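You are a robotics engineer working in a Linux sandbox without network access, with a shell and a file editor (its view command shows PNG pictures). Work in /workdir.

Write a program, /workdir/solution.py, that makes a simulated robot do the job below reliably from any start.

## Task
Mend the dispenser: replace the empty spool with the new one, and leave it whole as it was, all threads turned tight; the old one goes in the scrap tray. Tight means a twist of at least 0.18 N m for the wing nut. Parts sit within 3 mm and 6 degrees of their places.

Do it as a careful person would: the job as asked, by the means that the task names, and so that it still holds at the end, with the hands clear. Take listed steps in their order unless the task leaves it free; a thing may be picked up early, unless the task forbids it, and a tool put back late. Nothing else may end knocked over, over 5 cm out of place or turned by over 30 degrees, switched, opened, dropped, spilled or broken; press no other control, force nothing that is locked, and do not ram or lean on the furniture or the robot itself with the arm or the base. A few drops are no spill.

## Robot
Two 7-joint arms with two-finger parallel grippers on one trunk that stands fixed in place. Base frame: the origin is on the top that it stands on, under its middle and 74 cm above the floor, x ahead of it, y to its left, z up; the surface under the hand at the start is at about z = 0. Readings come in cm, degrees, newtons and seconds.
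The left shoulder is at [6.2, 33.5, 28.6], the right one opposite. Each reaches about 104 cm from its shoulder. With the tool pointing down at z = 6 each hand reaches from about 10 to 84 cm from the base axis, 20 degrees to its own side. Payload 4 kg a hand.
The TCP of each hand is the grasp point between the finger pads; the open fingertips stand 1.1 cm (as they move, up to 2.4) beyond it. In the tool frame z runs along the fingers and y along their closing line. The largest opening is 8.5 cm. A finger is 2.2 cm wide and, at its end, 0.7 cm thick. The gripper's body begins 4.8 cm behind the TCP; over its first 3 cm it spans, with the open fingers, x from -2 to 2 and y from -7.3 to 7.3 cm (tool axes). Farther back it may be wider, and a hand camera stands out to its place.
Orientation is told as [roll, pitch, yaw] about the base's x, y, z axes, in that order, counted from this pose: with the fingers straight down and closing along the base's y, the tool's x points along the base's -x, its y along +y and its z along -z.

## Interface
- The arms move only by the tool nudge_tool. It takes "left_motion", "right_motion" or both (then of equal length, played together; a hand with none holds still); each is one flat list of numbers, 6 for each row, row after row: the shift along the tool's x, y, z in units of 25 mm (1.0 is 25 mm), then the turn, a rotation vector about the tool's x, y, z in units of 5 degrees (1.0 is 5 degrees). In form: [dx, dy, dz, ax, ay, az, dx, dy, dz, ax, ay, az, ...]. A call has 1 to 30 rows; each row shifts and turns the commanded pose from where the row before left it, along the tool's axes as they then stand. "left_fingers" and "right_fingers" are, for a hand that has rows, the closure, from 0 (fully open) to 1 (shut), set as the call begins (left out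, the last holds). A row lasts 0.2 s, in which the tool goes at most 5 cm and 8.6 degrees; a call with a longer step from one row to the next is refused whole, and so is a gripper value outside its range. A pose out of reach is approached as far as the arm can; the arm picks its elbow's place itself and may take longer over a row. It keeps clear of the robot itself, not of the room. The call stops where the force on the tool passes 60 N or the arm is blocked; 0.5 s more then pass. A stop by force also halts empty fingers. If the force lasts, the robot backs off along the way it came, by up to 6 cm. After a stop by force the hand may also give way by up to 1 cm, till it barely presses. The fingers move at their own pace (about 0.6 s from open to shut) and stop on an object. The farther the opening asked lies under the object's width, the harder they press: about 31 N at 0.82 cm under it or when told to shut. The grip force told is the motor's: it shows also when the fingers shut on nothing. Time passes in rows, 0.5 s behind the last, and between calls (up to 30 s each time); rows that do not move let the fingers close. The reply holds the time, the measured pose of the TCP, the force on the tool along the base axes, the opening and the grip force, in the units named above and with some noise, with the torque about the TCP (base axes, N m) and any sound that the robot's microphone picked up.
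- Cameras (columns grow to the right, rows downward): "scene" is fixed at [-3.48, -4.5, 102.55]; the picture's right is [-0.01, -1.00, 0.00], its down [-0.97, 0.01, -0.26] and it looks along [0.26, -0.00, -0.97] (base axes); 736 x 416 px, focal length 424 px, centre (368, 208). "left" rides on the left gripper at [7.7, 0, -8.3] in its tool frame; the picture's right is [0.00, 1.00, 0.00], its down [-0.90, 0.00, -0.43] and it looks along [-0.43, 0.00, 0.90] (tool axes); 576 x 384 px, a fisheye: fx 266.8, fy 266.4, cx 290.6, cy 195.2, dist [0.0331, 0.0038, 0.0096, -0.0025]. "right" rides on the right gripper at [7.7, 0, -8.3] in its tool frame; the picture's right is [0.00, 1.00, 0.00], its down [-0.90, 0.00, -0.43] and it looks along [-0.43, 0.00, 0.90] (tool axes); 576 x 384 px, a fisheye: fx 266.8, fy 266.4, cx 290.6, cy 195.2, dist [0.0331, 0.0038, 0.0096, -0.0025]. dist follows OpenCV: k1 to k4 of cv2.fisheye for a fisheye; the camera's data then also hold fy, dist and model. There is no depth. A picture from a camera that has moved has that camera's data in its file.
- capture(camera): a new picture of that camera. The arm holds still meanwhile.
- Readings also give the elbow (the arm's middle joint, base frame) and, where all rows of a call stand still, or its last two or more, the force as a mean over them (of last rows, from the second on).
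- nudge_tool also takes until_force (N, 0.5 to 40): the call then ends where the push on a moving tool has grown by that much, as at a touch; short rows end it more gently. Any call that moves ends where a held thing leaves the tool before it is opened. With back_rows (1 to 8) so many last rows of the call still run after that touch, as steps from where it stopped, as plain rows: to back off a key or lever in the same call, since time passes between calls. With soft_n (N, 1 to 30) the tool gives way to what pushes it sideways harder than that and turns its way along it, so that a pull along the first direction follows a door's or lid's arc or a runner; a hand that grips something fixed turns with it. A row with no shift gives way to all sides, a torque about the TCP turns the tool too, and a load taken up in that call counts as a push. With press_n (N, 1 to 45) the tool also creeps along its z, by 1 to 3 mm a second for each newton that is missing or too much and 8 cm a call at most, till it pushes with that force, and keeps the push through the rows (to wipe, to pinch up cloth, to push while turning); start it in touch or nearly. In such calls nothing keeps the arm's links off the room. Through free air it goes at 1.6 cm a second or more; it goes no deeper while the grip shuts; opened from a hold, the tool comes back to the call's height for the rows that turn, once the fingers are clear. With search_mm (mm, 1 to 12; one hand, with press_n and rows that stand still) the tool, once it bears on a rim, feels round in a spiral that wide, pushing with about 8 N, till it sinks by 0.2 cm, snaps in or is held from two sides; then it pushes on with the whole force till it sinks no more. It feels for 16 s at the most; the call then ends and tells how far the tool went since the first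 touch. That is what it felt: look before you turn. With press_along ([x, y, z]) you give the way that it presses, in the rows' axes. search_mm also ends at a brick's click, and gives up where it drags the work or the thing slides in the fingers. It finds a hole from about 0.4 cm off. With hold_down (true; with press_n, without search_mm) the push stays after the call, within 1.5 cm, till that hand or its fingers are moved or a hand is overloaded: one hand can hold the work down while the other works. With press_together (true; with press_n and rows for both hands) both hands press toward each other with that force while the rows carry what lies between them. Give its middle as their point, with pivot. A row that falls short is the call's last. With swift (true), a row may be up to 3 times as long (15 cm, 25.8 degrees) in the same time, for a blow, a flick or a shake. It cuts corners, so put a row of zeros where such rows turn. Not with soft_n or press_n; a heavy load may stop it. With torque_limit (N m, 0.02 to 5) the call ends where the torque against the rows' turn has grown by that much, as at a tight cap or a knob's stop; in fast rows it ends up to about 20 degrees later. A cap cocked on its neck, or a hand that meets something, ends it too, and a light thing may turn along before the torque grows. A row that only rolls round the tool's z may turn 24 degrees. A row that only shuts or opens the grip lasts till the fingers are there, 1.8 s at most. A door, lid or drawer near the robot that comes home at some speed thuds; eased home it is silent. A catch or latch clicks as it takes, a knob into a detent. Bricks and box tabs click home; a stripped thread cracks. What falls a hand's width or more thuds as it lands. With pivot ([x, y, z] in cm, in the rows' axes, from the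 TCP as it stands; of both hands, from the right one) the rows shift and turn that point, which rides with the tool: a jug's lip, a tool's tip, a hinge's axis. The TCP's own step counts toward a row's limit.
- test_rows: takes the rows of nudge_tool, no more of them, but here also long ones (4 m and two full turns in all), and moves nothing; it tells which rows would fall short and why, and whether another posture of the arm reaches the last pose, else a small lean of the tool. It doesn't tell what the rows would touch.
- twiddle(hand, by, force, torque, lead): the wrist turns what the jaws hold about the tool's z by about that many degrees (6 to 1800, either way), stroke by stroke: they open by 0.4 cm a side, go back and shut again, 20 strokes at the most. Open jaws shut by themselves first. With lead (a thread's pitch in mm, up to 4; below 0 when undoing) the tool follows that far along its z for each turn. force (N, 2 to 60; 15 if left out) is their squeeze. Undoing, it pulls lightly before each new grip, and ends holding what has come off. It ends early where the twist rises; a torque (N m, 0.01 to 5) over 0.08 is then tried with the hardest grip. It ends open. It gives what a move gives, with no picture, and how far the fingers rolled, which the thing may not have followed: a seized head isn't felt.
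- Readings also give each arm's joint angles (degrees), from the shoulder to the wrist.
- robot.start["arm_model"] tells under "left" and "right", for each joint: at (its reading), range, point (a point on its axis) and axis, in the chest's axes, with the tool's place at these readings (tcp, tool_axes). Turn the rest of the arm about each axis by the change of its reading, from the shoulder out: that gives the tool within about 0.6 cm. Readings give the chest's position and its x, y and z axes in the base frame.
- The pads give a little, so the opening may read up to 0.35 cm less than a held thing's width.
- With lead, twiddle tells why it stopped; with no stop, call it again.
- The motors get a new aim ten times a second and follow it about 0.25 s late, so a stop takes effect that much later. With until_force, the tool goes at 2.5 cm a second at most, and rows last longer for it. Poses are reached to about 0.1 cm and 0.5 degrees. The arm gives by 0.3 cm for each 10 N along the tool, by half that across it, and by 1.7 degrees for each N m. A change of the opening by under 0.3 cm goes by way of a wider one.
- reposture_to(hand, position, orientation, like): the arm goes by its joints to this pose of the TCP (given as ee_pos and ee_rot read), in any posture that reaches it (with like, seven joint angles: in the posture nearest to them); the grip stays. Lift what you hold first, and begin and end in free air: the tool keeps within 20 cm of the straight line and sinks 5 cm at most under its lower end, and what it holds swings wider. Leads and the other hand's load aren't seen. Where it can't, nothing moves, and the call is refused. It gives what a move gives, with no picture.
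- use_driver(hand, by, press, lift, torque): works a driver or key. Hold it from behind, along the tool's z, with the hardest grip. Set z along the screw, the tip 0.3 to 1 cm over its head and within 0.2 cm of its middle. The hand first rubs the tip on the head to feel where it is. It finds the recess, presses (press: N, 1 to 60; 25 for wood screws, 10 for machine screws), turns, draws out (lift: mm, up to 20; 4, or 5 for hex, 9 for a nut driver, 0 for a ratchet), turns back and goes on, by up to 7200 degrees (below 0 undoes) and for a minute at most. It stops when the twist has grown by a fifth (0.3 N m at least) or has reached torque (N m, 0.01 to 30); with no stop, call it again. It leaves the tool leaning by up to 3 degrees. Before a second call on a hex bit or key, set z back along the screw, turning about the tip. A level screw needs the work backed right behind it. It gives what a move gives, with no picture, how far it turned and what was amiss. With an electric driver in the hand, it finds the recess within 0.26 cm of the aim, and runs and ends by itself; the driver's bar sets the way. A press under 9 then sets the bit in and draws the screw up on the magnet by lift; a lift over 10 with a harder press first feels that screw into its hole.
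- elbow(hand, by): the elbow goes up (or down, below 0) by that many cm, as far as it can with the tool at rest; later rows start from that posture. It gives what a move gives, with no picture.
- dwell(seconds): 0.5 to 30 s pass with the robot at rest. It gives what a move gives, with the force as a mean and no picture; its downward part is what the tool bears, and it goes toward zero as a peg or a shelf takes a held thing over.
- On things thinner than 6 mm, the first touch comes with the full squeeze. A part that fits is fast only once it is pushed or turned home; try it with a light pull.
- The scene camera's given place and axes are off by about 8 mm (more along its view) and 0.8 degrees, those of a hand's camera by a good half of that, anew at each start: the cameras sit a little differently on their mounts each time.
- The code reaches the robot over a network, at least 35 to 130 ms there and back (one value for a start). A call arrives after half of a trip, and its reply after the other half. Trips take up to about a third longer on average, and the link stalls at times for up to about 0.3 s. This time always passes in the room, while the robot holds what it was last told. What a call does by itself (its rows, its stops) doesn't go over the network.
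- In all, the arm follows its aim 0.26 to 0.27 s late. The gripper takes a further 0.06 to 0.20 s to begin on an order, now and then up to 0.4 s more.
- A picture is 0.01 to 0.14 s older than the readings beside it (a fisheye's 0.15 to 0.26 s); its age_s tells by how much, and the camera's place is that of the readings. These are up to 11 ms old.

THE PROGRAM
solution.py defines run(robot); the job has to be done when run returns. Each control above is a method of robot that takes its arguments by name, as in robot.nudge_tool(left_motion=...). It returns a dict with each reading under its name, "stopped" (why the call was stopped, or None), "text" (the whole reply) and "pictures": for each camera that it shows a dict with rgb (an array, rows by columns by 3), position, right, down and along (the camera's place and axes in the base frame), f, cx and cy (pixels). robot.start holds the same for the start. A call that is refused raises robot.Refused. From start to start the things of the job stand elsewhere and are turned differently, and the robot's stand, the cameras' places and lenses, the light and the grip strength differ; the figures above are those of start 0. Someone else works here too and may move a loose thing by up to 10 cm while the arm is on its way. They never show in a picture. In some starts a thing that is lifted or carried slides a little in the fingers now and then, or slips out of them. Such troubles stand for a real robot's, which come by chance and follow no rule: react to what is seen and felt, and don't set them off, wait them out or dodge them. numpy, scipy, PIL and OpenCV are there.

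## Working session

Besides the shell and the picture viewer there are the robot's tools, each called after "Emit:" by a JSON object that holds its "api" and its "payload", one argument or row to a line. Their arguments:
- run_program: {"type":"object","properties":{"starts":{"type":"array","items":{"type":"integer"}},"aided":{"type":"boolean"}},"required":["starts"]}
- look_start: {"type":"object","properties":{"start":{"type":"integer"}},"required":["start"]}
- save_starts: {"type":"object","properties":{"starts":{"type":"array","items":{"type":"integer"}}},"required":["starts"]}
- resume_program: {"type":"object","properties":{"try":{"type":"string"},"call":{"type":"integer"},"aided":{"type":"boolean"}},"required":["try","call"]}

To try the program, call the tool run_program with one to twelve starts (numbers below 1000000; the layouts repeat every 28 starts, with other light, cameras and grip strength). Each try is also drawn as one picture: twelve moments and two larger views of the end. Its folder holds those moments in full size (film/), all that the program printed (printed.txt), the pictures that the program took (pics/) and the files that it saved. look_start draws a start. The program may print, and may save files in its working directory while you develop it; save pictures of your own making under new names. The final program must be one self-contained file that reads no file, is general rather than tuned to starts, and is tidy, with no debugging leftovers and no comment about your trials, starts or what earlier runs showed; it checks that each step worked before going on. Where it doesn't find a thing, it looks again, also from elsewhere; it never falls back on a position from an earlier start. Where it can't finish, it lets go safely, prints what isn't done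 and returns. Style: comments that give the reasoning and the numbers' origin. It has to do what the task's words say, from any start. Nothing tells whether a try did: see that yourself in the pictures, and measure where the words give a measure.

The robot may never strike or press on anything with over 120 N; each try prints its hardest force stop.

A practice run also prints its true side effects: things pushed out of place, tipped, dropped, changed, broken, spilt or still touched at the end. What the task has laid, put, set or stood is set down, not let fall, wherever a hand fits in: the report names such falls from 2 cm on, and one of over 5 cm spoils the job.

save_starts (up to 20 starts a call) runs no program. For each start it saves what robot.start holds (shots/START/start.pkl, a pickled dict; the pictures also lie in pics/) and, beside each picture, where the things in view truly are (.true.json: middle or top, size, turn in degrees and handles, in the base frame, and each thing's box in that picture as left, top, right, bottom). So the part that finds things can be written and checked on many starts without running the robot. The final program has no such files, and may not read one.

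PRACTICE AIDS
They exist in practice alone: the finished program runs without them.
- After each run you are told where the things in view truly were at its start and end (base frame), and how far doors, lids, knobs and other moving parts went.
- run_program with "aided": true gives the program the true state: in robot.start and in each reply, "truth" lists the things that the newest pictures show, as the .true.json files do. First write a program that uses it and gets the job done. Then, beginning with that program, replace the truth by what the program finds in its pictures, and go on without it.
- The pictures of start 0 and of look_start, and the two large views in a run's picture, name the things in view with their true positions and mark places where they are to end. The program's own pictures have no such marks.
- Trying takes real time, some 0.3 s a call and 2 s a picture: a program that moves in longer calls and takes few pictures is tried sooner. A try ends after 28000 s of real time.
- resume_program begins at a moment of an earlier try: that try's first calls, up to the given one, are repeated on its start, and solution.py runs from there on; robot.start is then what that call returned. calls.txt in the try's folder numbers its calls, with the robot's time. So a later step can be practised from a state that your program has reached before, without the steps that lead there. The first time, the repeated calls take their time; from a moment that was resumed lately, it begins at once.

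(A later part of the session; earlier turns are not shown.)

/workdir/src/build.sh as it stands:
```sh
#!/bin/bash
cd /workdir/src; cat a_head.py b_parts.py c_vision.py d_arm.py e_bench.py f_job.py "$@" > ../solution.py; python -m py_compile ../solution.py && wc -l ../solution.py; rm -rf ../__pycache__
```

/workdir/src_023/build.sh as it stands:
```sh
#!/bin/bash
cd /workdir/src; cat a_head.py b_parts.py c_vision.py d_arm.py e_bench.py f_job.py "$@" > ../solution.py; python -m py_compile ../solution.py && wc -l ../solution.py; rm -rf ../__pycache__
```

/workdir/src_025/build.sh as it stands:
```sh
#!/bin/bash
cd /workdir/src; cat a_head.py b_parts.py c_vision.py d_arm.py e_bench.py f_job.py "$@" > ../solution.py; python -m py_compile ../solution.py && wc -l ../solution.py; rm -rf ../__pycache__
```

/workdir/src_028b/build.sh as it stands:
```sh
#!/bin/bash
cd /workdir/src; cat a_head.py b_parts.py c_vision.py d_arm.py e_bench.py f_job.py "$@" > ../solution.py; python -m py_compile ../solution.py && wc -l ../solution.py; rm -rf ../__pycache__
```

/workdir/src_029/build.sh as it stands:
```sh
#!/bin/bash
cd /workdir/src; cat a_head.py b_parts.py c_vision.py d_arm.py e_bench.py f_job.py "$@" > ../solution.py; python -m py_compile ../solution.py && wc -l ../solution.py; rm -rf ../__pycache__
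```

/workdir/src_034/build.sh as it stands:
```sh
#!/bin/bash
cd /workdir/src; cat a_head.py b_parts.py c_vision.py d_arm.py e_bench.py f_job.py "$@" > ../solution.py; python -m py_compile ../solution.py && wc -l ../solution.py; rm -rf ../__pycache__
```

```bash
cd /workdir; cat src/c_vision.py; cat src/z_debug.py
```

```text
# ---------------------------------------------------------------------------------------------------------------------
# Seeing. Brightness and colour cast vary, so a part is scored by how well the directions of the edges in a picture
# agree with its outline (1 is perfect, 0 is chance). Colour only confirms.
# ---------------------------------------------------------------------------------------------------------------------

Match = namedtuple("Match", "score body")

# How far a hand camera may sit from where it is said to be, along and about its own axes: the robot's description
# gives a good half of 0.8 cm (most along the view) and of 0.8 degrees.
MOUNT_PLAY = [0.4, 0.4, 0.6, 0.5, 0.5, 0.5]


class View:
    """A picture with its camera corrected by `mount`, and with the `hidden` hulls blanked out."""

    def __init__(self, picture, mount, hidden=()):
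        self.picture, self.mount, self.hidden = picture, mount, list(hidden)
        self.rgb = cv2.GaussianBlur(picture["rgb"].astype(np.float32), (0, 0), 0.6)  # against the sensor's noise
        self.remount(mount)
        self.clear = np.zeros(self.rgb.shape[:2], np.uint8)
        self.clear[3:-3, 3:-3] = 1  # the filters are wrong along the border
        for points in hidden:
            self.fill(self.clear, points, 0)

    def remount(self, mount):
        told = np.array([self.picture[name] for name in ("right", "down", "along")], float)
        self.eye = self.picture["position"] + told.T @ mount[:3]
        self.axes = turned(mount[3:]) @ told

    def without(self, hulls):
        return View(self.picture, self.mount, self.hidden + hulls)

    def project(self, points):
        """Pixels of points. The angle off the axis is capped outside the picture, so that nothing folds back in."""
        pic = self.picture
        local = (points - self.eye) @ self.axes.T
        off = np.hypot(local[..., 0], local[..., 1]) + 1e-9
        angle = np.minimum(np.arctan2(off, local[..., 2]), 1.4)
        if pic.get("model") == "fisheye":
            radius = angle * np.polyval([*pic["dist"][::-1], 1], angle**2)
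        else:
            radius = np.tan(angle)
        scale = [pic["f"], pic.get("fy", pic["f"])]
        return local[..., :2] * (radius / off)[..., None] * scale + [pic["cx"], pic["cy"]]

    def fill(self, mask, points, value):
        return cv2.fillConvexPoly(mask, cv2.convexHull(np.rint(self.project(points)).astype(np.int32)), value)

    @staticmethod
    def sample(image, pixels):
        pixels = pixels.astype(np.float32)
        return cv2.remap(image, pixels[..., 0], pixels[..., 1], cv2.INTER_LINEAR)

    @cached_property
    def shades(self):
        """Brightness, red against green, and yellow against blue: an edge between equally bright colours counts too."""
        return cv2.transform(self.rgb, np.array([[0.33, 0.33, 0.33], [0.7, -0.7, 0], [0.35, 0.35, -0.7]]))

    @cached_property
    def grain(self):
        """For each pixel, the cosine and sine of twice the gradient's angle, and whether the pixel is clear.

        Doubling the angle makes light-on-dark equal to dark-on-light. The first two fade out for edges weaker than
        twice the picture's median gradient, which is that of noise and of the table's figure.
        """
        gx, gy = (cv2.Sobel(self.shades, cv2.CV_32F, *order) / 8 for order in ((1, 0), (0, 1)))
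        xx, xy, yy = (cv2.GaussianBlur(product.sum(2), (0, 0), 0.8) for product in (gx * gx, gx * gy, gy * gy))
        total = xx + yy + (2.0 * math.sqrt(np.median(xx + yy)) + 1.5) ** 2
        return np.dstack([xx - yy, 2 * xy, total]) * (self.clear / total)[..., None]

    @cached_property
    def tints(self):
        """Masks of the strong colours. The median colour is the table's, so dividing by it takes the cast out."""
        r, g, b = np.moveaxis((self.rgb + 10) / (np.median(self.rgb, axis=(0, 1)) + 10), 2, 0)
        return {"red": r > 1.35 * np.maximum(g, b),
                "green": g > 1.2 * np.maximum(r, b),
                "blue": (b > 1.5 * r) & (b > 1.2 * g)}

    def hints(self, part, spots):
        """A cheap first test: does any of the spots show the part's colour or, for a plain part, a strong edge?"""
        pixels = self.project(spots)[None]
        if part in PLAIN:
            return (np.linalg.norm(self.sample(self.grain, pixels)[..., :2], axis=2) > 0.5).any()
        return self.sample(self.tints[part.tint[0]] & self.clear, pixels).any()

    def share(self, body):
        """How much of the body's silhouette has its part's colour."""
        inside = self.fill(np.zeros_like(self.clear), body.hull, 1) & self.clear
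        return self.tints[body.part.tint[0]][inside > 0].sum() / max(inside.sum(), 1)


def best(matches):
    return max(matches, key=lambda match: match.score)


def tinted(views, body):
    _, low, high = body.part.tint
    return low <= max(view.share(body) for view in views) <= high


def outline(body, eye):
    """Points on the edges of a body that can be seen from the eye, and the stretch of edge that each stands for."""
    part = body.part
    eye = body.R.T @ (eye - body.p)
    points, ways = [], []

    def line(a, b):
        n = math.ceil(math.dist(a, b) / part.spacing / 1.5)
        ways.append(np.tile(np.subtract(b, a), (n, 1)) / n)
        points.append(a + ways[-1] * (np.arange(n)[:, None] + 0.5))

    def circle(r, z, shown):
        out = spokes(max(12, round(2 * np.pi * r / part.spacing)))
        out = out[shown(out @ eye > r)]
        points.append(r * out + z * UP)
        ways.append(out[:, [1, 0, 2]] * [-part.spacing, part.spacing, 0])

    # A drum's silhouette: its rims where just one of side and end faces the eye, and two lines down its side.
    for r, low, high in part.drums:
        circle(r, low, lambda side: side != (eye[2] < low))
        circle(r, high, lambda side: side != (eye[2] > high))
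        if math.hypot(*eye[:2]) > r and high - low > part.spacing:
            for sign in (-1, 1):
                angle = math.atan2(eye[1], eye[0]) + sign * math.acos(r / math.hypot(*eye[:2]))
                line(*[(r * math.cos(angle), r * math.sin(angle), z) for z in (low, high)])
    for r, z in part.rings:
        circle(r, z, np.ones_like)
    for a, b in part.wires:
        line(a, b)

    # A point is hidden if its ray to the eye passes through a drum, taken 0.01 smaller so as not to hide its own rim.
    points, ways = np.concatenate(points), np.concatenate(ways)
    ray = eye - points + 1e-9
    nearest = -(points[:, :2] * ray[:, :2]).sum(1) / (ray[:, :2] ** 2).sum(1)
    seen = np.ones(len(points), bool)
    for r, low, high in part.drums:
        enter, leave = np.sort([(z - points[:, 2]) / ray[:, 2] for z in (low + 0.01, high - 0.01)], axis=0)
        enter = np.maximum(enter, 0)
        closest = points + np.clip(nearest, enter, leave)[:, None] * ray
        seen &= (leave < enter) | (np.hypot(closest[:, 0], closest[:, 1]) > r - 0.01)
    return body.p + points[seen] @ body.R.T, ways[seen] @ body.R.T


def drawn(view, body):
    """The outline's points, their pixels, their normals in the picture, and their shares of the drawn length."""
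    points, ways = outline(body, view.eye)
    pixels = view.project(points)
    along = view.project(points + 0.1 * ways) - pixels
    length = np.linalg.norm(along, axis=1) + 1e-9
    return points, pixels, along[:, ::-1] * [1, -1] / length[:, None], length / length.sum()


def agreement(grain, normals):
    """1 for a strong edge along the outline, -1 for one across it, 0 for none."""
    x, y = normals[..., 0], normals[..., 1]
    return grain[..., 0] * (x * x - y * y) + grain[..., 1] * 2 * x * y


def slide(view, body, half=0.0):
    """The best match of the body within `half` cm of its place, in level steps of 2 pixels (an edge's width).

    Up to 40 % of the outline may be hidden without lowering the score.
    """
    points, pixels, normals, weight = drawn(view, body)
    per_cm = np.array([view.project(points + step) - pixels for step in np.eye(3)[:2]], np.float32)
    ticks = np.linspace(-half, half, 1 + 2 * math.ceil(half * np.abs(per_cm).max() / 2.0))
    shifts = np.stack(np.meshgrid(ticks, ticks), -1).reshape(-1, 2)
    grain = view.sample(view.grain, pixels + np.tensordot(shifts, per_cm, 1))
    score = agreement(grain, normals) @ weight / np.maximum(grain[..., 2] @ weight, 0.6)
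    return Match(float(score.max()), body.shifted(at(shifts[score.argmax()], 0)))


def sweep(view, body, half):
    """Like slide, for every heading that looks different. The steps move the outline by at most a few pixels."""
    if body.part is TRAY:
        yaws = np.arange(0, 90, 7.5)
    elif body.part is NUT:
        yaws = range(0, 360 if 20 < body.lean < 160 else 180, 15)
    else:
        yaws = [0] if body.upright else range(0, 180, 12)
    return best(slide(view, body.rotated(turned(yaw * UP)), half) for yaw in yaws)


def bearing_of(views, body, axis):
    """By how much the body has to be turned about an upright axis to match best."""
    def score(yaw):
        turn = turned(yaw * UP)
        swung = Body(body.part, axis + turn @ (body.p - axis), turn @ body.R)
        return sum(slide(view, swung).score for view in views)

    return max(range(0, 360, 4), key=score)


def edges(view, body, reach):
    """For the outline's points, the real edge within `reach` pixels: strong, running the right way, and near.

    Returns the points, the edges' pixels (to a fraction, by a parabola through the peak), normals and weights.
    """
    points, pixels, normals, weight = drawn(view, body)
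    steps = np.arange(-reach - 1, reach + 1.1, 0.5)
    line = pixels[:, None] + normals[:, None] * steps[:, None]
    shades = view.sample(view.shades, line)
    slope = np.linalg.norm(shades[:, 2:] - shades[:, :-2], axis=2)
    before, peak, after = slope[:, :-2], slope[:, 1:-1], slope[:, 2:]
    steps = steps[2:-2]
    agree = agreement(view.sample(view.grain, line[:, 2:-2]), normals[:, None])
    merit = np.sqrt(peak) * agree * (peak >= before) * (peak > after) * (1 - 0.6 * (steps / reach) ** 2)
    pick = np.arange(len(points)), merit.argmax(1)
    offset = steps[pick[1]] + 0.25 * (after - before)[pick] / ((2 * peak - before - after)[pick] + 1e-6)
    good = (merit[pick] > 0) & (agree[pick] > 0.3)
    found = pixels + normals * offset[:, None]
    return points[good], found[good], normals[good], (weight / weight.max() * agree[pick])[good]


def fit(views, body, give, reaches=(3, 2), mount=None):
    """Pull the body's outline onto the edges in all views, looking less far with each of the `reaches`.

    `give` tells how far the body may be off along and about x, y and z; 0 fixes that freedom. With `mount`, the
    camera's correction is fitted too, in place. The score is the views' median, as one of them may be blocked.
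    """
    give = np.r_[give, np.zeros(6) if mount is None else MOUNT_PLAY]
    free = give > 0
    first = np.copy(mount)

    def place(x):
        change = np.zeros(12)
        change[free] = x * give[free]
        if mount is not None:
            mount[:] = first + change[6:]
            for view in views:
                view.remount(mount)
        return body.rotated(turned(change[3:6])).shifted(change[:3])

    def misses(x, found, scale):
        now, out = place(x), [0.5 * x]  # a weak pull towards the first guess
        for view, (local, pixels, normals, weight) in zip(views, found):
            miss = ((view.project(now.p + local @ now.R.T) - pixels) * normals).sum(1)
            out.append(np.sign(miss) * scale * np.sqrt(weight * np.log1p((miss / scale) ** 2)))  # Cauchy's loss
        return np.concatenate(out)

    x = np.zeros(free.sum())
    for reach in reaches:
        now = place(x)
        found = [((points - now.p) @ now.R, *rest) for points, *rest in (edges(view, now, reach) for view in views)]
        x = least_squares(misses, x, args=(found, 0.3 * reach), method="lm", xtol=1e-3, ftol=1e-3).x
    now = place(x)
    return Match(float(np.median([slide(view, now).score for view in views])), now)


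def recheck(view, body):
    """The body as one picture shows it within 1.2 cm of its place, or None. What is expected needs less proof."""
    _, seen = best([slide(view, body, 1.2), sweep(view, body, 1.2)])
    score, seen = fit([view], seen, [0.4, 0.4, 0, 0, 0, 8])
    return seen if score >= 0.85 * body.part.least and tinted([view], seen) else None


# ---------------- development hooks (not part of the final program) ----------------
import pickle as _pk, os as _os, re as _re, time as _time, traceback as _tb
_T0 = _time.time(); _CUT = 150; _LOG = open('log.txt', 'w'); _SHOTS = []; _LAST = {}; _TRUTH = {}; _DEPTH = [0]
_m = _re.search(r'start(\d+)', _os.getcwd()); START = int(_m.group(1)) if _m else -1
_SHORT = {'dispenser foot': 'F', 'brake disc': 'D', 'wing nut': 'N', 'empty spool': 'E', 'spool': 'S', 'scrap tray': 'T'}
_NAME = {FOOT: 'dispenser foot', DISC: 'brake disc', NUT: 'wing nut', OLD: 'empty spool', NEW: 'spool', TRAY: 'scrap tray', STACK: 'dispenser foot'}
def note(*a): print(' ' * _DEPTH[0] + ' '.join(str(x) for x in a), file=_LOG, flush=True)
def _f(v, n=2): return ' '.join(f'{x:.{n}f}' for x in v)
def _truth(r):
    out = []
    for t in r.get('truth', []) or []:
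        if t['name'] in _SHORT and 'centre' in t:
            _TRUTH[t['name']] = t
            s = f"{_SHORT[t['name']]}({_f(t['centre'], 1)} y{t['yaw']:.0f} t{t['tilt']})"
            if _LAST.get(t['name']) != s: out.append(s); _LAST[t['name']] = s
    return ' '.join(out)
def _show(x):
    if isinstance(x, Body):
        t = _TRUTH.get(_NAME.get(x.part))
        e = f" err {_f((x.middle - t['centre'])[:2])} tz {t['centre'][2]} ty {t['yaw']} tt {t['tilt']}" if t else ''
        return f"<{x.part.name} {_f(x.middle)} h{x.heading:.0f} l{x.lean:.0f}{e}>"
    if isinstance(x, Part): return x.name
    if isinstance(x, Pose): return f"P[{_f(x.p, 1)} y{x.yaw:.0f} t{x.tilt:.0f}]"
    if isinstance(x, Match): return f"{x.score:.2f}{_show(x.body)}"
    if isinstance(x, View): return f"v{getattr(x, 'picture').get('_n', 's')}"
    if isinstance(x, np.ndarray): return '[' + _f(x.ravel()[:6], 1) + ']'
    if isinstance(x, (list, tuple)): return '(' + ', '.join(_show(y) for y in x[:4]) + ')'
    if isinstance(x, float): return f'{x:.2f}'
    return str(x)[:30] if isinstance(x, (int, str, bool, type(None), np.bool_)) else type(x).__name__
def _wrap(cls, name, enter=True):
    f = getattr(cls, name)
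    def g(self, *a, **k):
        if enter: note('>', name, *map(_show, a))
        _DEPTH[0] += 1; t = _time.process_time()
        try: r = f(self, *a, **k)
        except Exception as e:
            _DEPTH[0] -= 1; note('!', name, repr(e)[:150]); raise
        _DEPTH[0] -= 1
        if r is not None or not enter: note('<', name, *([] if enter else map(_show, a)), '=', _show(r), f'[{_time.process_time() - t:.1f}s]')
        return r
    setattr(cls, name, g)
for _n in 'survey inspect find pick park scrap over_spindle thread unscrew screw_on tighten recover shift set_down'.split(): _wrap(Job, _n)
for _n in 'calibrate choose candidates check_dispenser engaged release'.split(): _wrap(Job, _n, False)
_fit = fit
def fit(views, body, *a, **k):
    r = _fit(views, body, *a, **k)
    note('fit', _show(views), _show(r), f'share {max(v.share(r.body) for v in views):.2f}', _f(k['mount']) if 'mount' in k else '')
    return r
_recheck = recheck
def recheck(view, body):
    r = _recheck(view, body); note('< recheck', _show(view), _show(body), '=', _show(r)); return r
_look = Job.look
def _look2(self):
    v = _look(self); a = self.arm; v.picture['_n'] = len(_SHOTS); _SHOTS.append(1)
    with open('shots.pkl', 'ab') as f:
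        _pk.dump(dict(pic=v.picture, p=a.p, R=a.R, gap=a.gap, truth=self.robot.shot.get('truth'), mount=self.mount.copy(), tag=''), f)
    return v
Job.look = _look2
class _Spy:
    def __init__(self, robot): self._r = robot; self.calls = 0; self.job = None; _truth(robot.start)
    def __getattr__(self, n): return getattr(self._r, n)
    def capture(self, **k):
        self.shot = self._r.capture(**k); self.calls += 1; note('pic', len(_SHOTS), _truth(self.shot)); return self.shot
    def reposture_to(self, **k):
        r = self._r.reposture_to(**k); note('REPOSTURE', _f(r['right_joint angles'], 0), _truth(r), r['stopped'] or ''); return r
    def nudge_tool(self, **k):
        if self.calls > 800 or _time.time() - _T0 > 3300: print('CAPPED'); raise SystemExit
        r = self._r.nudge_tool(**k); self.calls += 1
        s = 'left' if 'left_motion' in k else 'right'
        ex = [l for l in r['text'].split('\n') if not l.startswith(('left_', 'right_', 'chest', 'clock', 'right joints', 'left joints', 'stops so far'))]
        q = r[s + '_joint angles']; o = {a[:5]: (round(b, 2) if isinstance(b, float) else b) for a, b in k.items() if 'motion' not in a}
        _tr = _truth(r); j = _JOB[0]; tt = _TRUTH.get(_NAME.get(j.held.part)) if j and j.held and s == 'right' else None
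        if tt:
            R = Rotation.from_euler("xyz", r['right_ee_rot'], degrees=True).as_matrix() @ TOOL_DOWN
            ex.insert(0, 'dH[' + _f(R.T @ (np.array(tt['centre']) - r['right_ee_pos']) - j.held.middle, 2) + ']')
        note(f"{r['clock']:.0f} {s[0]} n{len(k[s + '_motion']) // 6} {o or ''} p {_f(r[s + '_ee_pos'])} r {_f(r[s + '_ee_rot'], 1)} F {_f(r[s + '_force'], 1)} Tz {r[s + '_torque'][2]} gap {r[s + '_finger_gap']} q {_f(q[::2], 0)} el {_f(r[s + '_elbow'], 0)}", _tr, *[e.replace('(right hand)', '').split('; the commanded')[0][:_CUT] for e in ex])
        return r
_JOB = [None]; _init = Job.__init__
def _init2(self, robot): _init(self, robot); _JOB[0] = self
Job.__init__ = _init2
_leave = Job.leave
def _leave2(self):
    b = self.bench; cv2.imwrite('bench.png', np.clip(128 + 12 * b.depth, 0, 255).astype(np.uint8)[::-1, ::-1]); _leave(self)
Job.leave = _leave2
_run = run
def run(robot):
    try: _run(_Spy(robot))
    except Exception: note(_tb.format_exc()); raise
```

```bash
cd /workdir; ls runs/038_start300; sed -n 55,135p runs/038_start300/log.txt | cut -c1-230
```

```text
bench.png
calls.txt
film.png
log.txt
printed.txt
shots.pkl
solution.py
   fit (v10, v11, v12) 0.34<new spool 18.55 -63.57 2.80 h26 l94 err -0.55 0.03 tz 2.9 ty 157.0 tt 0> share 0.09 
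  < inspect = <new spool 19.05 -63.54 2.90 h3 l0 err -0.05 0.06 tz 2.9 ty 157.0 tt 0> [3.3s]
 < find = <new spool 19.05 -63.54 2.90 h3 l0 err -0.05 0.06 tz 2.9 ty 157.0 tt 0> [5.7s]
> shift wing nut method
 > pick wing nut
  < choose generator = (P[30.2 -47.8 11.8 y-292 t0], True) [0.7s]
  67 r n19 {'right': 0.51} p 29.90 -47.79 14.87 r 0.2 -0.2 67.8 F 0.1 -0.4 -0.2 Tz 0.01 gap 4.21 q -29 4 -2 -78 el 13 -37 70 
  pic 13 
   fit (v13) 0.82<dispenser 30.17 -47.81 0.75 h-20 l0 err -0.03 -0.01 tz 4.9 ty -111.0 tt 0> share 0.55 
   < recheck v13 <dispenser 30.19 -47.83 0.75 h-20 l0 err -0.01 -0.03 tz 4.9 ty -111.0 tt 0> = <dispenser 30.17 -47.81 0.75 h-20 l0 err -0.03 -0.01 tz 4.9 ty -111.0 tt 0>
  < check_dispenser v13 = True [0.1s]
  fit (v13) 0.54<wing nut 30.17 -47.83 10.20 h-113 l0 err -0.03 -0.03 tz 10.2 ty -111.0 tt 0> share 0.00 
  < recheck v13 <wing nut 30.19 -47.83 10.20 h-112 l0 err -0.01 -0.03 tz 10.2 ty -111.0 tt 0> = <wing nut 30.17 -47.83 10.20 h-113 l0 err -0.03 -0.03 tz 10.2 ty -111.0 tt 0>
  68 r n1  p 29.91 -47.79 14.87 r 0.2 -0.2 67.8 F -0.7 0.1 0.0 Tz 0.04 gap 4.21 q -29 4 -2 -78 el 13 -37 70 
  69 r n2  p 30.18 -47.81 14.99 r 0.2 -0.2 67.8 F -0.2 0.6 -0.6 Tz -0.02 gap 4.21 q -28 4 -1 -79 el 13 -37 70 
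  72 r n13 {'until': 6} p 30.38 -47.76 11.77 r 0.2 -0.2 67.8 F -0.6 0.1 0.6 Tz 0.01 gap 4.21 q -31 1 -1 -80 el 15 -39 69 
  74 r n3 {'right': 1.0} p 30.25 -47.72 11.77 r 0.4 -0.2 67.8 F -2.5 -0.4 0.6 Tz 0.01 gap 1.72 q -31 1 -1 -80 el 15 -39 69 
  > unscrew
   79 r n22 {'torqu': 0.4} p 30.40 -47.89 11.86 r 0.1 -0.1 -112.3 F 3.8 -3.5 -5.4 Tz -0.02 gap 1.72 q -68 -46 27 70 el 11 -48 68 F(30.5 -47.7 4.9 y-108 t0) D(30.5 -47.7 8.5 y-108 t0) N(30.5 -47.7 10.3 y67 t0) E(30.5 -47.7 5.0 y-10
   81 r n3 {'right': 0.34} p 30.41 -47.89 11.86 r 0.1 0.0 -112.3 F -0.2 0.6 0.6 Tz 0.02 gap 5.63 q -68 -46 27 70 el 11 -48 68 
   85 r n15  p 30.46 -47.82 12.01 r 0.0 -0.2 67.8 F -0.1 0.2 0.3 Tz 0.0 gap 5.63 q -30 2 -1 -79 el 15 -39 69 
   86 r n2  p 30.32 -47.90 12.00 r 0.0 -0.2 68.1 F 0.2 -0.3 0.3 Tz 0.03 gap 5.63 q -30 2 -1 -79 el 15 -39 69 
   87 r n2  p 30.23 -47.93 11.90 r 0.0 -0.2 68.1 F -0.4 -0.3 0.4 Tz 0.03 gap 5.63 q -31 2 -1 -78 el 15 -39 69 
   88 r n2  p 30.15 -47.74 11.89 r 0.0 -0.2 68.1 F -0.2 0.6 -1.0 Tz -0.02 gap 5.63 q -30 2 -1 -79 el 15 -39 69 
   88 r n2  p 30.09 -47.88 11.90 r 0.0 -0.2 68.0 F -0.1 0.0 -0.4 Tz -0.03 gap 5.63 q -31 2 -1 -78 el 15 -39 69 
   90 r n3 {'right': 1.0} p 30.35 -47.99 11.94 r -0.4 -0.2 68.0 F 3.8 -1.5 -0.1 Tz -0.02 gap 1.74 q -31 2 -1 -78 el 15 -39 69 
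   95 r n22 {'torqu': 0.25} p 30.41 -47.51 12.00 r 0.0 0.7 -111.9 F 3.2 8.0 3.6 Tz -0.03 gap 1.74 q -68 -46 25 72 el 11 -47 68 F(30.3 -47.7 4.9 y-107 t0) D(30.4 -47.7 8.5 y-107 t0) N(30.3 -47.7 10.3 y-113 t0) E(30.3 -47.7 5.0 y-10
   97 r n3 {'right': 0.34} p 30.42 -47.51 12.00 r -0.1 0.7 -112.0 F -1.0 -0.9 0.8 Tz -0.04 gap 5.64 q -68 -46 25 72 el 11 -47 68 
   101 r n15  p 30.19 -47.79 11.88 r -0.1 -0.1 67.6 F 0.9 0.1 0.4 Tz 0.0 gap 5.64 q -28 5 -2 -78 el 15 -38 69 
   103 r n3 {'right': 1.0} p 30.28 -47.83 11.87 r -0.2 -0.1 67.6 F 3.3 -0.8 -0.1 Tz -0.02 gap 1.71 q -28 5 -2 -78 el 15 -38 69 
   108 r n22 {'torqu': 0.25} p 30.35 -47.55 11.95 r 0.1 0.3 -112.3 F 5.2 5.1 3.3 Tz 0.04 gap 1.71 q -66 -43 24 73 el 11 -47 68 D(30.3 -47.6 8.5 y-107 t0) N(30.3 -47.7 10.4 y67 t0)
   110 r n3 {'right': 0.34} p 30.35 -47.55 11.95 r 0.1 0.3 -112.3 F -0.9 0.0 0.5 Tz 0.02 gap 5.64 q -66 -43 24 73 el 11 -47 68 
   113 r n15  p 30.28 -47.85 11.87 r -0.1 0.0 67.7 F -0.3 0.2 -0.3 Tz -0.01 gap 5.64 q -28 4 -2 -78 el 16 -39 69 
   114 r n2  p 30.20 -47.88 11.98 r -0.1 0.0 67.9 F 0.0 0.0 -0.2 Tz 0.02 gap 5.64 q -28 4 -2 -78 el 15 -39 69 
   116 r n3 {'right': 1.0} p 30.25 -47.90 11.97 r -0.1 0.0 67.9 F 2.7 -0.9 -0.2 Tz -0.03 gap 1.72 q -28 4 -2 -78 el 16 -39 69 
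   121 r n22 {'torqu': 0.25} p 29.97 -47.28 12.04 r -0.4 0.6 -112.1 F 0.5 10.7 5.9 Tz -0.03 gap 1.72 q -66 -43 23 74 el 11 -46 68 F(29.9 -47.4 4.9 y-102 t0) D(29.9 -47.4 8.5 y-102 t0) N(29.9 -47.4 10.4 y-113 t0) E(29.9 -47.4 5.0 y
   123 r n3 {'right': 0.34} p 29.96 -47.28 12.03 r -0.4 0.7 -112.1 F 0.5 -0.2 0.3 Tz 0.01 gap 5.62 q -66 -43 23 74 el 11 -46 68 
   127 r n15  p 30.16 -47.80 12.00 r -0.3 -0.2 67.6 F 0.9 0.1 -0.1 Tz -0.01 gap 5.62 q -26 7 -4 -76 el 16 -39 69 
   128 r n3 {'right': 1.0} p 29.85 -47.61 11.99 r 0.5 0.1 67.8 F -5.5 3.2 3.0 Tz 0.02 gap 1.72 q -26 7 -3 -77 el 16 -38 69 
   133 r n22 {'torqu': 0.25} p 29.98 -47.29 12.05 r -0.5 0.5 -112.3 F -1.9 9.6 5.0 Tz -0.04 gap 1.72 q -64 -41 21 76 el 11 -46 68 N(29.9 -47.4 10.5 y67 t0)
   135 r n3 {'right': 0.34} p 29.98 -47.28 12.04 r -0.5 0.5 -112.3 F -0.1 0.5 -0.8 Tz 0.03 gap 5.65 q -64 -41 21 76 el 11 -46 68 
   139 r n15  p 30.10 -47.76 12.06 r -0.1 -0.2 67.5 F 0.2 -0.3 0.8 Tz 0.04 gap 5.65 q -27 6 -3 -77 el 16 -38 69 
   140 r n2  p 30.21 -47.75 12.08 r -0.1 -0.2 67.7 F 0.5 -0.2 0.6 Tz 0.03 gap 5.65 q -27 6 -3 -77 el 15 -38 69 
   141 r n2  p 30.25 -47.85 12.16 r -0.1 -0.2 67.7 F 0.1 -0.4 0.7 Tz 0.02 gap 5.65 q -27 6 -3 -77 el 15 -38 69 
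   142 r n3 {'right': 1.0} p 29.86 -47.60 12.14 r 0.5 -0.2 67.7 F -6.6 0.7 2.3 Tz 0.03 gap 1.72 q -27 6 -3 -77 el 15 -38 69 
   148 r n22 {'torqu': 0.25} p 29.96 -47.33 12.18 r -0.7 0.3 -112.3 F -3.5 11.6 5.5 Tz -0.02 gap 1.72 q -63 -39 20 77 el 12 -45 68 F(29.9 -47.5 4.9 y-102 t0) N(29.9 -47.5 10.6 y-113 t0)
   150 r n3 {'right': 0.34} p 29.96 -47.33 12.17 r -0.7 0.3 -112.4 F 0.3 0.2 0.8 Tz 0.01 gap 5.64 q -63 -39 20 77 el 12 -45 68 
   153 r n15  p 30.10 -47.87 12.11 r 0.1 0.0 67.4 F 0.3 0.0 1.0 Tz 0.02 gap 5.64 q -26 7 -3 -77 el 16 -39 69 
   154 r n2  p 30.08 -47.90 12.18 r 0.1 0.0 67.6 F 1.4 0.0 -0.1 Tz 0.01 gap 5.64 q -26 7 -3 -77 el 16 -38 69 
   155 r n2  p 30.17 -47.86 12.18 r 0.1 0.0 67.7 F -0.8 0.3 -0.5 Tz 0.01 gap 5.64 q -26 7 -3 -77 el 16 -38 69 
   157 r n3 {'right': 1.0} p 29.81 -47.69 12.18 r 0.7 -0.1 67.6 F -6.9 1.7 1.8 Tz 0.01 gap 1.7 q -26 7 -3 -77 el 16 -38 69 E(29.9 -47.5 5.0 y-102 t0)
   162 r n22 {'torqu': 0.25} p 29.92 -47.36 12.21 r -0.9 0.4 -112.4 F -7.0 9.2 3.6 Tz -0.07 gap 1.7 q -63 -39 20 77 el 12 -46 69 F(29.8 -47.5 4.9 y-101 t0) D(29.8 -47.5 8.5 y-101 t0) N(29.8 -47.6 10.6 y67 t0) E(29.8 -47.5 5.0 y-10
   164 r n3 {'right': 0.34} p 29.91 -47.35 12.20 r -0.9 0.4 -112.5 F -0.4 -1.1 0.3 Tz 0.03 gap 5.63 q -63 -39 20 77 el 12 -46 69 N(29.8 -47.5 10.6 y67 t0)
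   167 r n15  p 30.28 -47.89 12.14 r -0.1 -0.2 67.6 F 0.5 0.2 -0.9 Tz 0.0 gap 5.63 q -27 6 -3 -77 el 16 -39 69 
   168 r n2  p 30.23 -47.85 12.24 r -0.1 -0.2 67.8 F 0.2 0.1 -0.1 Tz 0.04 gap 5.63 q -27 6 -3 -77 el 16 -38 70 
   170 r n3 {'right': 1.0} p 29.80 -47.65 12.21 r 0.7 -0.2 67.4 F -8.0 3.7 1.7 Tz -0.03 gap 1.74 q -26 7 -3 -77 el 16 -38 70 
   175 r n22 {'torqu': 0.25} p 29.85 -47.50 12.25 r -0.5 0.2 -112.3 F -2.2 6.9 -0.3 Tz 0.0 gap 1.74 q -62 -38 19 78 el 12 -45 68 F(29.8 -47.6 4.9 y-101 t0) N(29.8 -47.6 10.7 y-113 t0)
   177 r n3 {'right': 0.34} p 29.85 -47.50 12.25 r -0.5 0.2 -112.3 F -0.4 0.7 -0.3 Tz 0.03 gap 5.64 q -62 -38 19 78 el 12 -45 68 
   180 r n15  p 30.14 -47.84 12.39 r 0.0 0.1 67.4 F 0.6 -0.5 0.6 Tz 0.05 gap 5.64 q -25 8 -3 -77 el 15 -38 69 
   182 r n3 {'right': 1.0} p 29.78 -47.69 12.37 r 0.7 0.1 67.4 F -5.9 2.3 1.5 Tz 0.03 gap 1.7 q -25 8 -3 -77 el 15 -38 69 
   187 r n22 {'torqu': 0.25} p 29.91 -47.46 12.36 r -0.9 0.4 -112.7 F -5.7 10.6 7.5 Tz -0.05 gap 1.7 q -61 -36 18 79 el 12 -45 69 N(29.8 -47.6 10.8 y66 t0) E(29.8 -47.6 5.0 y-101 t0)
   189 r n3 {'right': 0.34} p 29.90 -47.45 12.36 r -0.9 0.4 -112.7 F -0.6 -0.2 0.1 Tz -0.04 gap 5.63 q -61 -36 18 79 el 12 -45 69 
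   193 r n15  p 30.16 -47.77 12.31 r -0.1 -0.1 67.3 F 1.7 0.5 -0.8 Tz -0.03 gap 5.63 q -25 8 -4 -77 el 15 -38 69 
   194 r n2  p 30.15 -47.77 12.32 r 0.0 0.0 67.5 F 0.0 -0.5 -0.2 Tz -0.01 gap 5.63 q -25 8 -4 -76 el 15 -38 69 
   195 r n2  p 30.28 -47.81 12.41 r 0.0 -0.1 67.5 F 0.5 0.1 1.2 Tz 0.06 gap 5.63 q -25 8 -4 -76 el 15 -38 69 
   196 r n2  p 30.28 -47.81 12.41 r 0.0 -0.1 67.5 F 0.3 -0.8 0.3 Tz 0.0 gap 5.63 q -25 8 -4 -76 el 15 -38 69 
   197 r n2  p 30.17 -47.87 12.49 r 0.0 -0.1 67.5 F -0.2 0.0 1.2 Tz -0.01 gap 5.63 q -25 8 -4 -76 el 15 -38 69 
   198 r n3 {'right': 1.0} p 29.81 -47.69 12.48 r 0.7 -0.1 67.5 F -7.8 1.3 2.7 Tz 0.0 gap 1.73 q -25 8 -4 -77 el 15 -38 69 
   203 r n22 {'torqu': 0.25} p 29.88 -47.48 12.50 r -0.6 0.4 -112.5 F -4.9 8.5 5.2 Tz -0.03 gap 1.73 q -61 -35 17 81 el 12 -45 69 N(29.8 -47.6 10.8 y-114 t0)
    205 r n4  p 29.89 -47.49 12.50 r -0.7 0.5 -112.4 F -3.6 8.5 1.1 Tz -0.02 gap 1.73 q -61 -35 17 81 el 12 -45 69 
    206 r n4  p 29.88 -47.52 12.52 r -0.6 0.6 -112.4 F -2.5 7.9 -2.0 Tz -0.03 gap 1.73 q -61 -35 16 81 el 11 -44 69 D(29.8 -47.6 8.5 y-101 t0) N(29.8 -47.6 10.8 y-113 t0)
    208 r n4  p 29.90 -47.54 12.54 r -0.5 0.5 -112.4 F -2.3 5.4 -6.2 Tz 0.02 gap 1.73 q -61 -35 16 81 el 11 -44 69 
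    208 r n1  p 29.90 -47.57 12.54 r -0.6 0.6 -112.4 F -3.9 7.6 -3.0 Tz 0.01 gap 1.73 q -61 -35 16 81 el 11 -44 69 F(29.8 -47.6 5.0 y-101 t0) N(29.8 -47.7 10.8 y-113 t0)
   < engaged = True [0.0s]
   211 r n3 {'right': 0.34} p 29.90 -47.56 12.53 r -0.6 0.6 -112.3 F -0.5 -0.6 -0.1 Tz -0.03 gap 5.66 q -61 -35 16 81 el 12 -44 69 F(29.8 -47.6 4.9 y-101 t0) N(29.8 -47.6 10.8 y-113 t0)
   214 r n15  p 30.24 -48.00 12.44 r 0.1 -0.3 67.4 F 0.4 -0.4 0.0 Tz -0.02 gap 5.66 q -23 11 -5 -74 el 16 -38 69 
   215 r n2  p 30.15 -47.85 12.45 r 0.1 -0.3 67.7 F 0.6 0.0 0.5 Tz -0.03 gap 5.66 q -23 11 -5 -74 el 16 -38 69 
   217 r n3 {'right': 1.0} p 29.80 -47.71 12.48 r 0.7 -0.3 67.7 F -6.9 1.7 2.5 Tz 0.02 gap 1.75 q -23 11 -5 -75 el 15 -37 69 
   222 r n22 {'torqu': 0.25} p 29.89 -47.59 12.50 r -0.5 0.3 -112.5 F -5.0 5.1 4.6 Tz -0.05 gap 1.75 q -58 -32 15 82 el 12 -44 69 N(29.8 -47.6 10.9 y66 t0)
    223 r n4  p 29.88 -47.60 12.51 r -0.5 0.5 -112.4 F -2.8 5.3 0.0 Tz 0.01 gap 1.75 q -59 -32 15 83 el 12 -44 69 N(29.8 -47.7 10.9 y66 t0)
    225 r n4  p 29.89 -47.59 12.60 r -0.6 0.4 -112.5 F -4.4 3.0 -0.8 Tz -0.03 gap 1.75 q -58 -32 15 83 el 12 -44 69 N(29.8 -47.6 11.0 y66 t0)
```

```bash
cd /workdir; src/build.sh; awk 'length > 120' solution.py | wc -l; grep -n -i -E 'debug|truth|pickle|open\(|trial|earlier|start [0-9]|todo|log\b' solution.py; python -m pyflakes solution.py 2>&1 | head; md5sum solution.py; cp solution.py sol_039.py; rm -rf src_039; cp -r src src_039
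```

```text
1485 ../solution.py
0
python3.13: No module named pyflakes
6e025cb567d6aee9a010fa573d80f6f3  solution.py
```

Emit:
{"api": "run_program", "payload": {
  "starts": [608]
}}

```text
start 608: the program ran to its end; ended at 553 s after 268 calls; force stops 0; side effects: none; picture: runs/039_start608/film.png
truly, at the start (base frame, cm): dispenser foot middle [30.2, -47.8, 4.9], turned -111.0 degrees; spool middle [19.1, -63.6, 2.9], turned 157.0 degrees; brake disc middle [30.2, -47.8, 8.5], turned -111.0 degrees; wing nut middle [30.2, -47.8, 10.2], turned -111.0 degrees; empty spool middle [30.2, -47.8, 5.0], turned -111.0 degrees; scrap tray top [28.5, -28.0, 0.4], turned -90.0 degrees; leaflet middle [53.9, -51.8, 13.3], turned -99.0 degrees; two-hole stopper middle [34.5, -3.5, 0.7], turned -55.0 degrees; case lid middle [41.5, 13.0, 2.5], turned -88.0 degrees; strap buckle middle [28.0, -10.5, 0.7], turned -30.0 degrees; scrap tray middle [28.5, -28.0, 1.3], turned -90.0 degrees; stock carton middle [60.5, 15.0, 5.0], turned -93.0 degrees; ball stopper middle [21.5, -4.0, 1.1], turned -90.0 degrees
truly, at the end (base frame, cm): dispenser foot middle [30.2, -47.8, 4.9], turned -111.0 degrees; spool middle [30.2, -47.9, 5.0], turned -169.0 degrees; brake disc middle [30.2, -47.9, 8.5], turned -109.0 degrees; wing nut middle [30.2, -47.8, 10.2], turned -100.0 degrees; empty spool middle [28.7, -27.9, 3.3], turned -66.0 degrees; scrap tray top [28.5, -28.0, 0.4], turned -90.0 degrees; leaflet middle [53.9, -51.8, 13.3], turned -99.0 degrees; scrap tray middle [28.5, -28.0, 1.3], turned -90.0 degrees; case lid middle [41.5, 13.0, 2.5], turned -88.0 degrees; sample case middle [25.5, 13.0, 1.1], turned -90.0 degrees; two-hole stopper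 middle [34.5, -3.5, 0.7], turned -55.0 degrees; ball stopper middle [21.5, -4.0, 1.1], turned -90.0 degrees; strap buckle middle [28.0, -10.5, 0.7], turned -30.0 degrees; wheel stopper middle [21.5, 29.5, 0.7], turned 60.0 degrees; stock carton middle [60.5, 15.0, 5.0], turned -93.0 degrees
The wing nut holds at least 0.31 N m.
The dispenser is mended.
```

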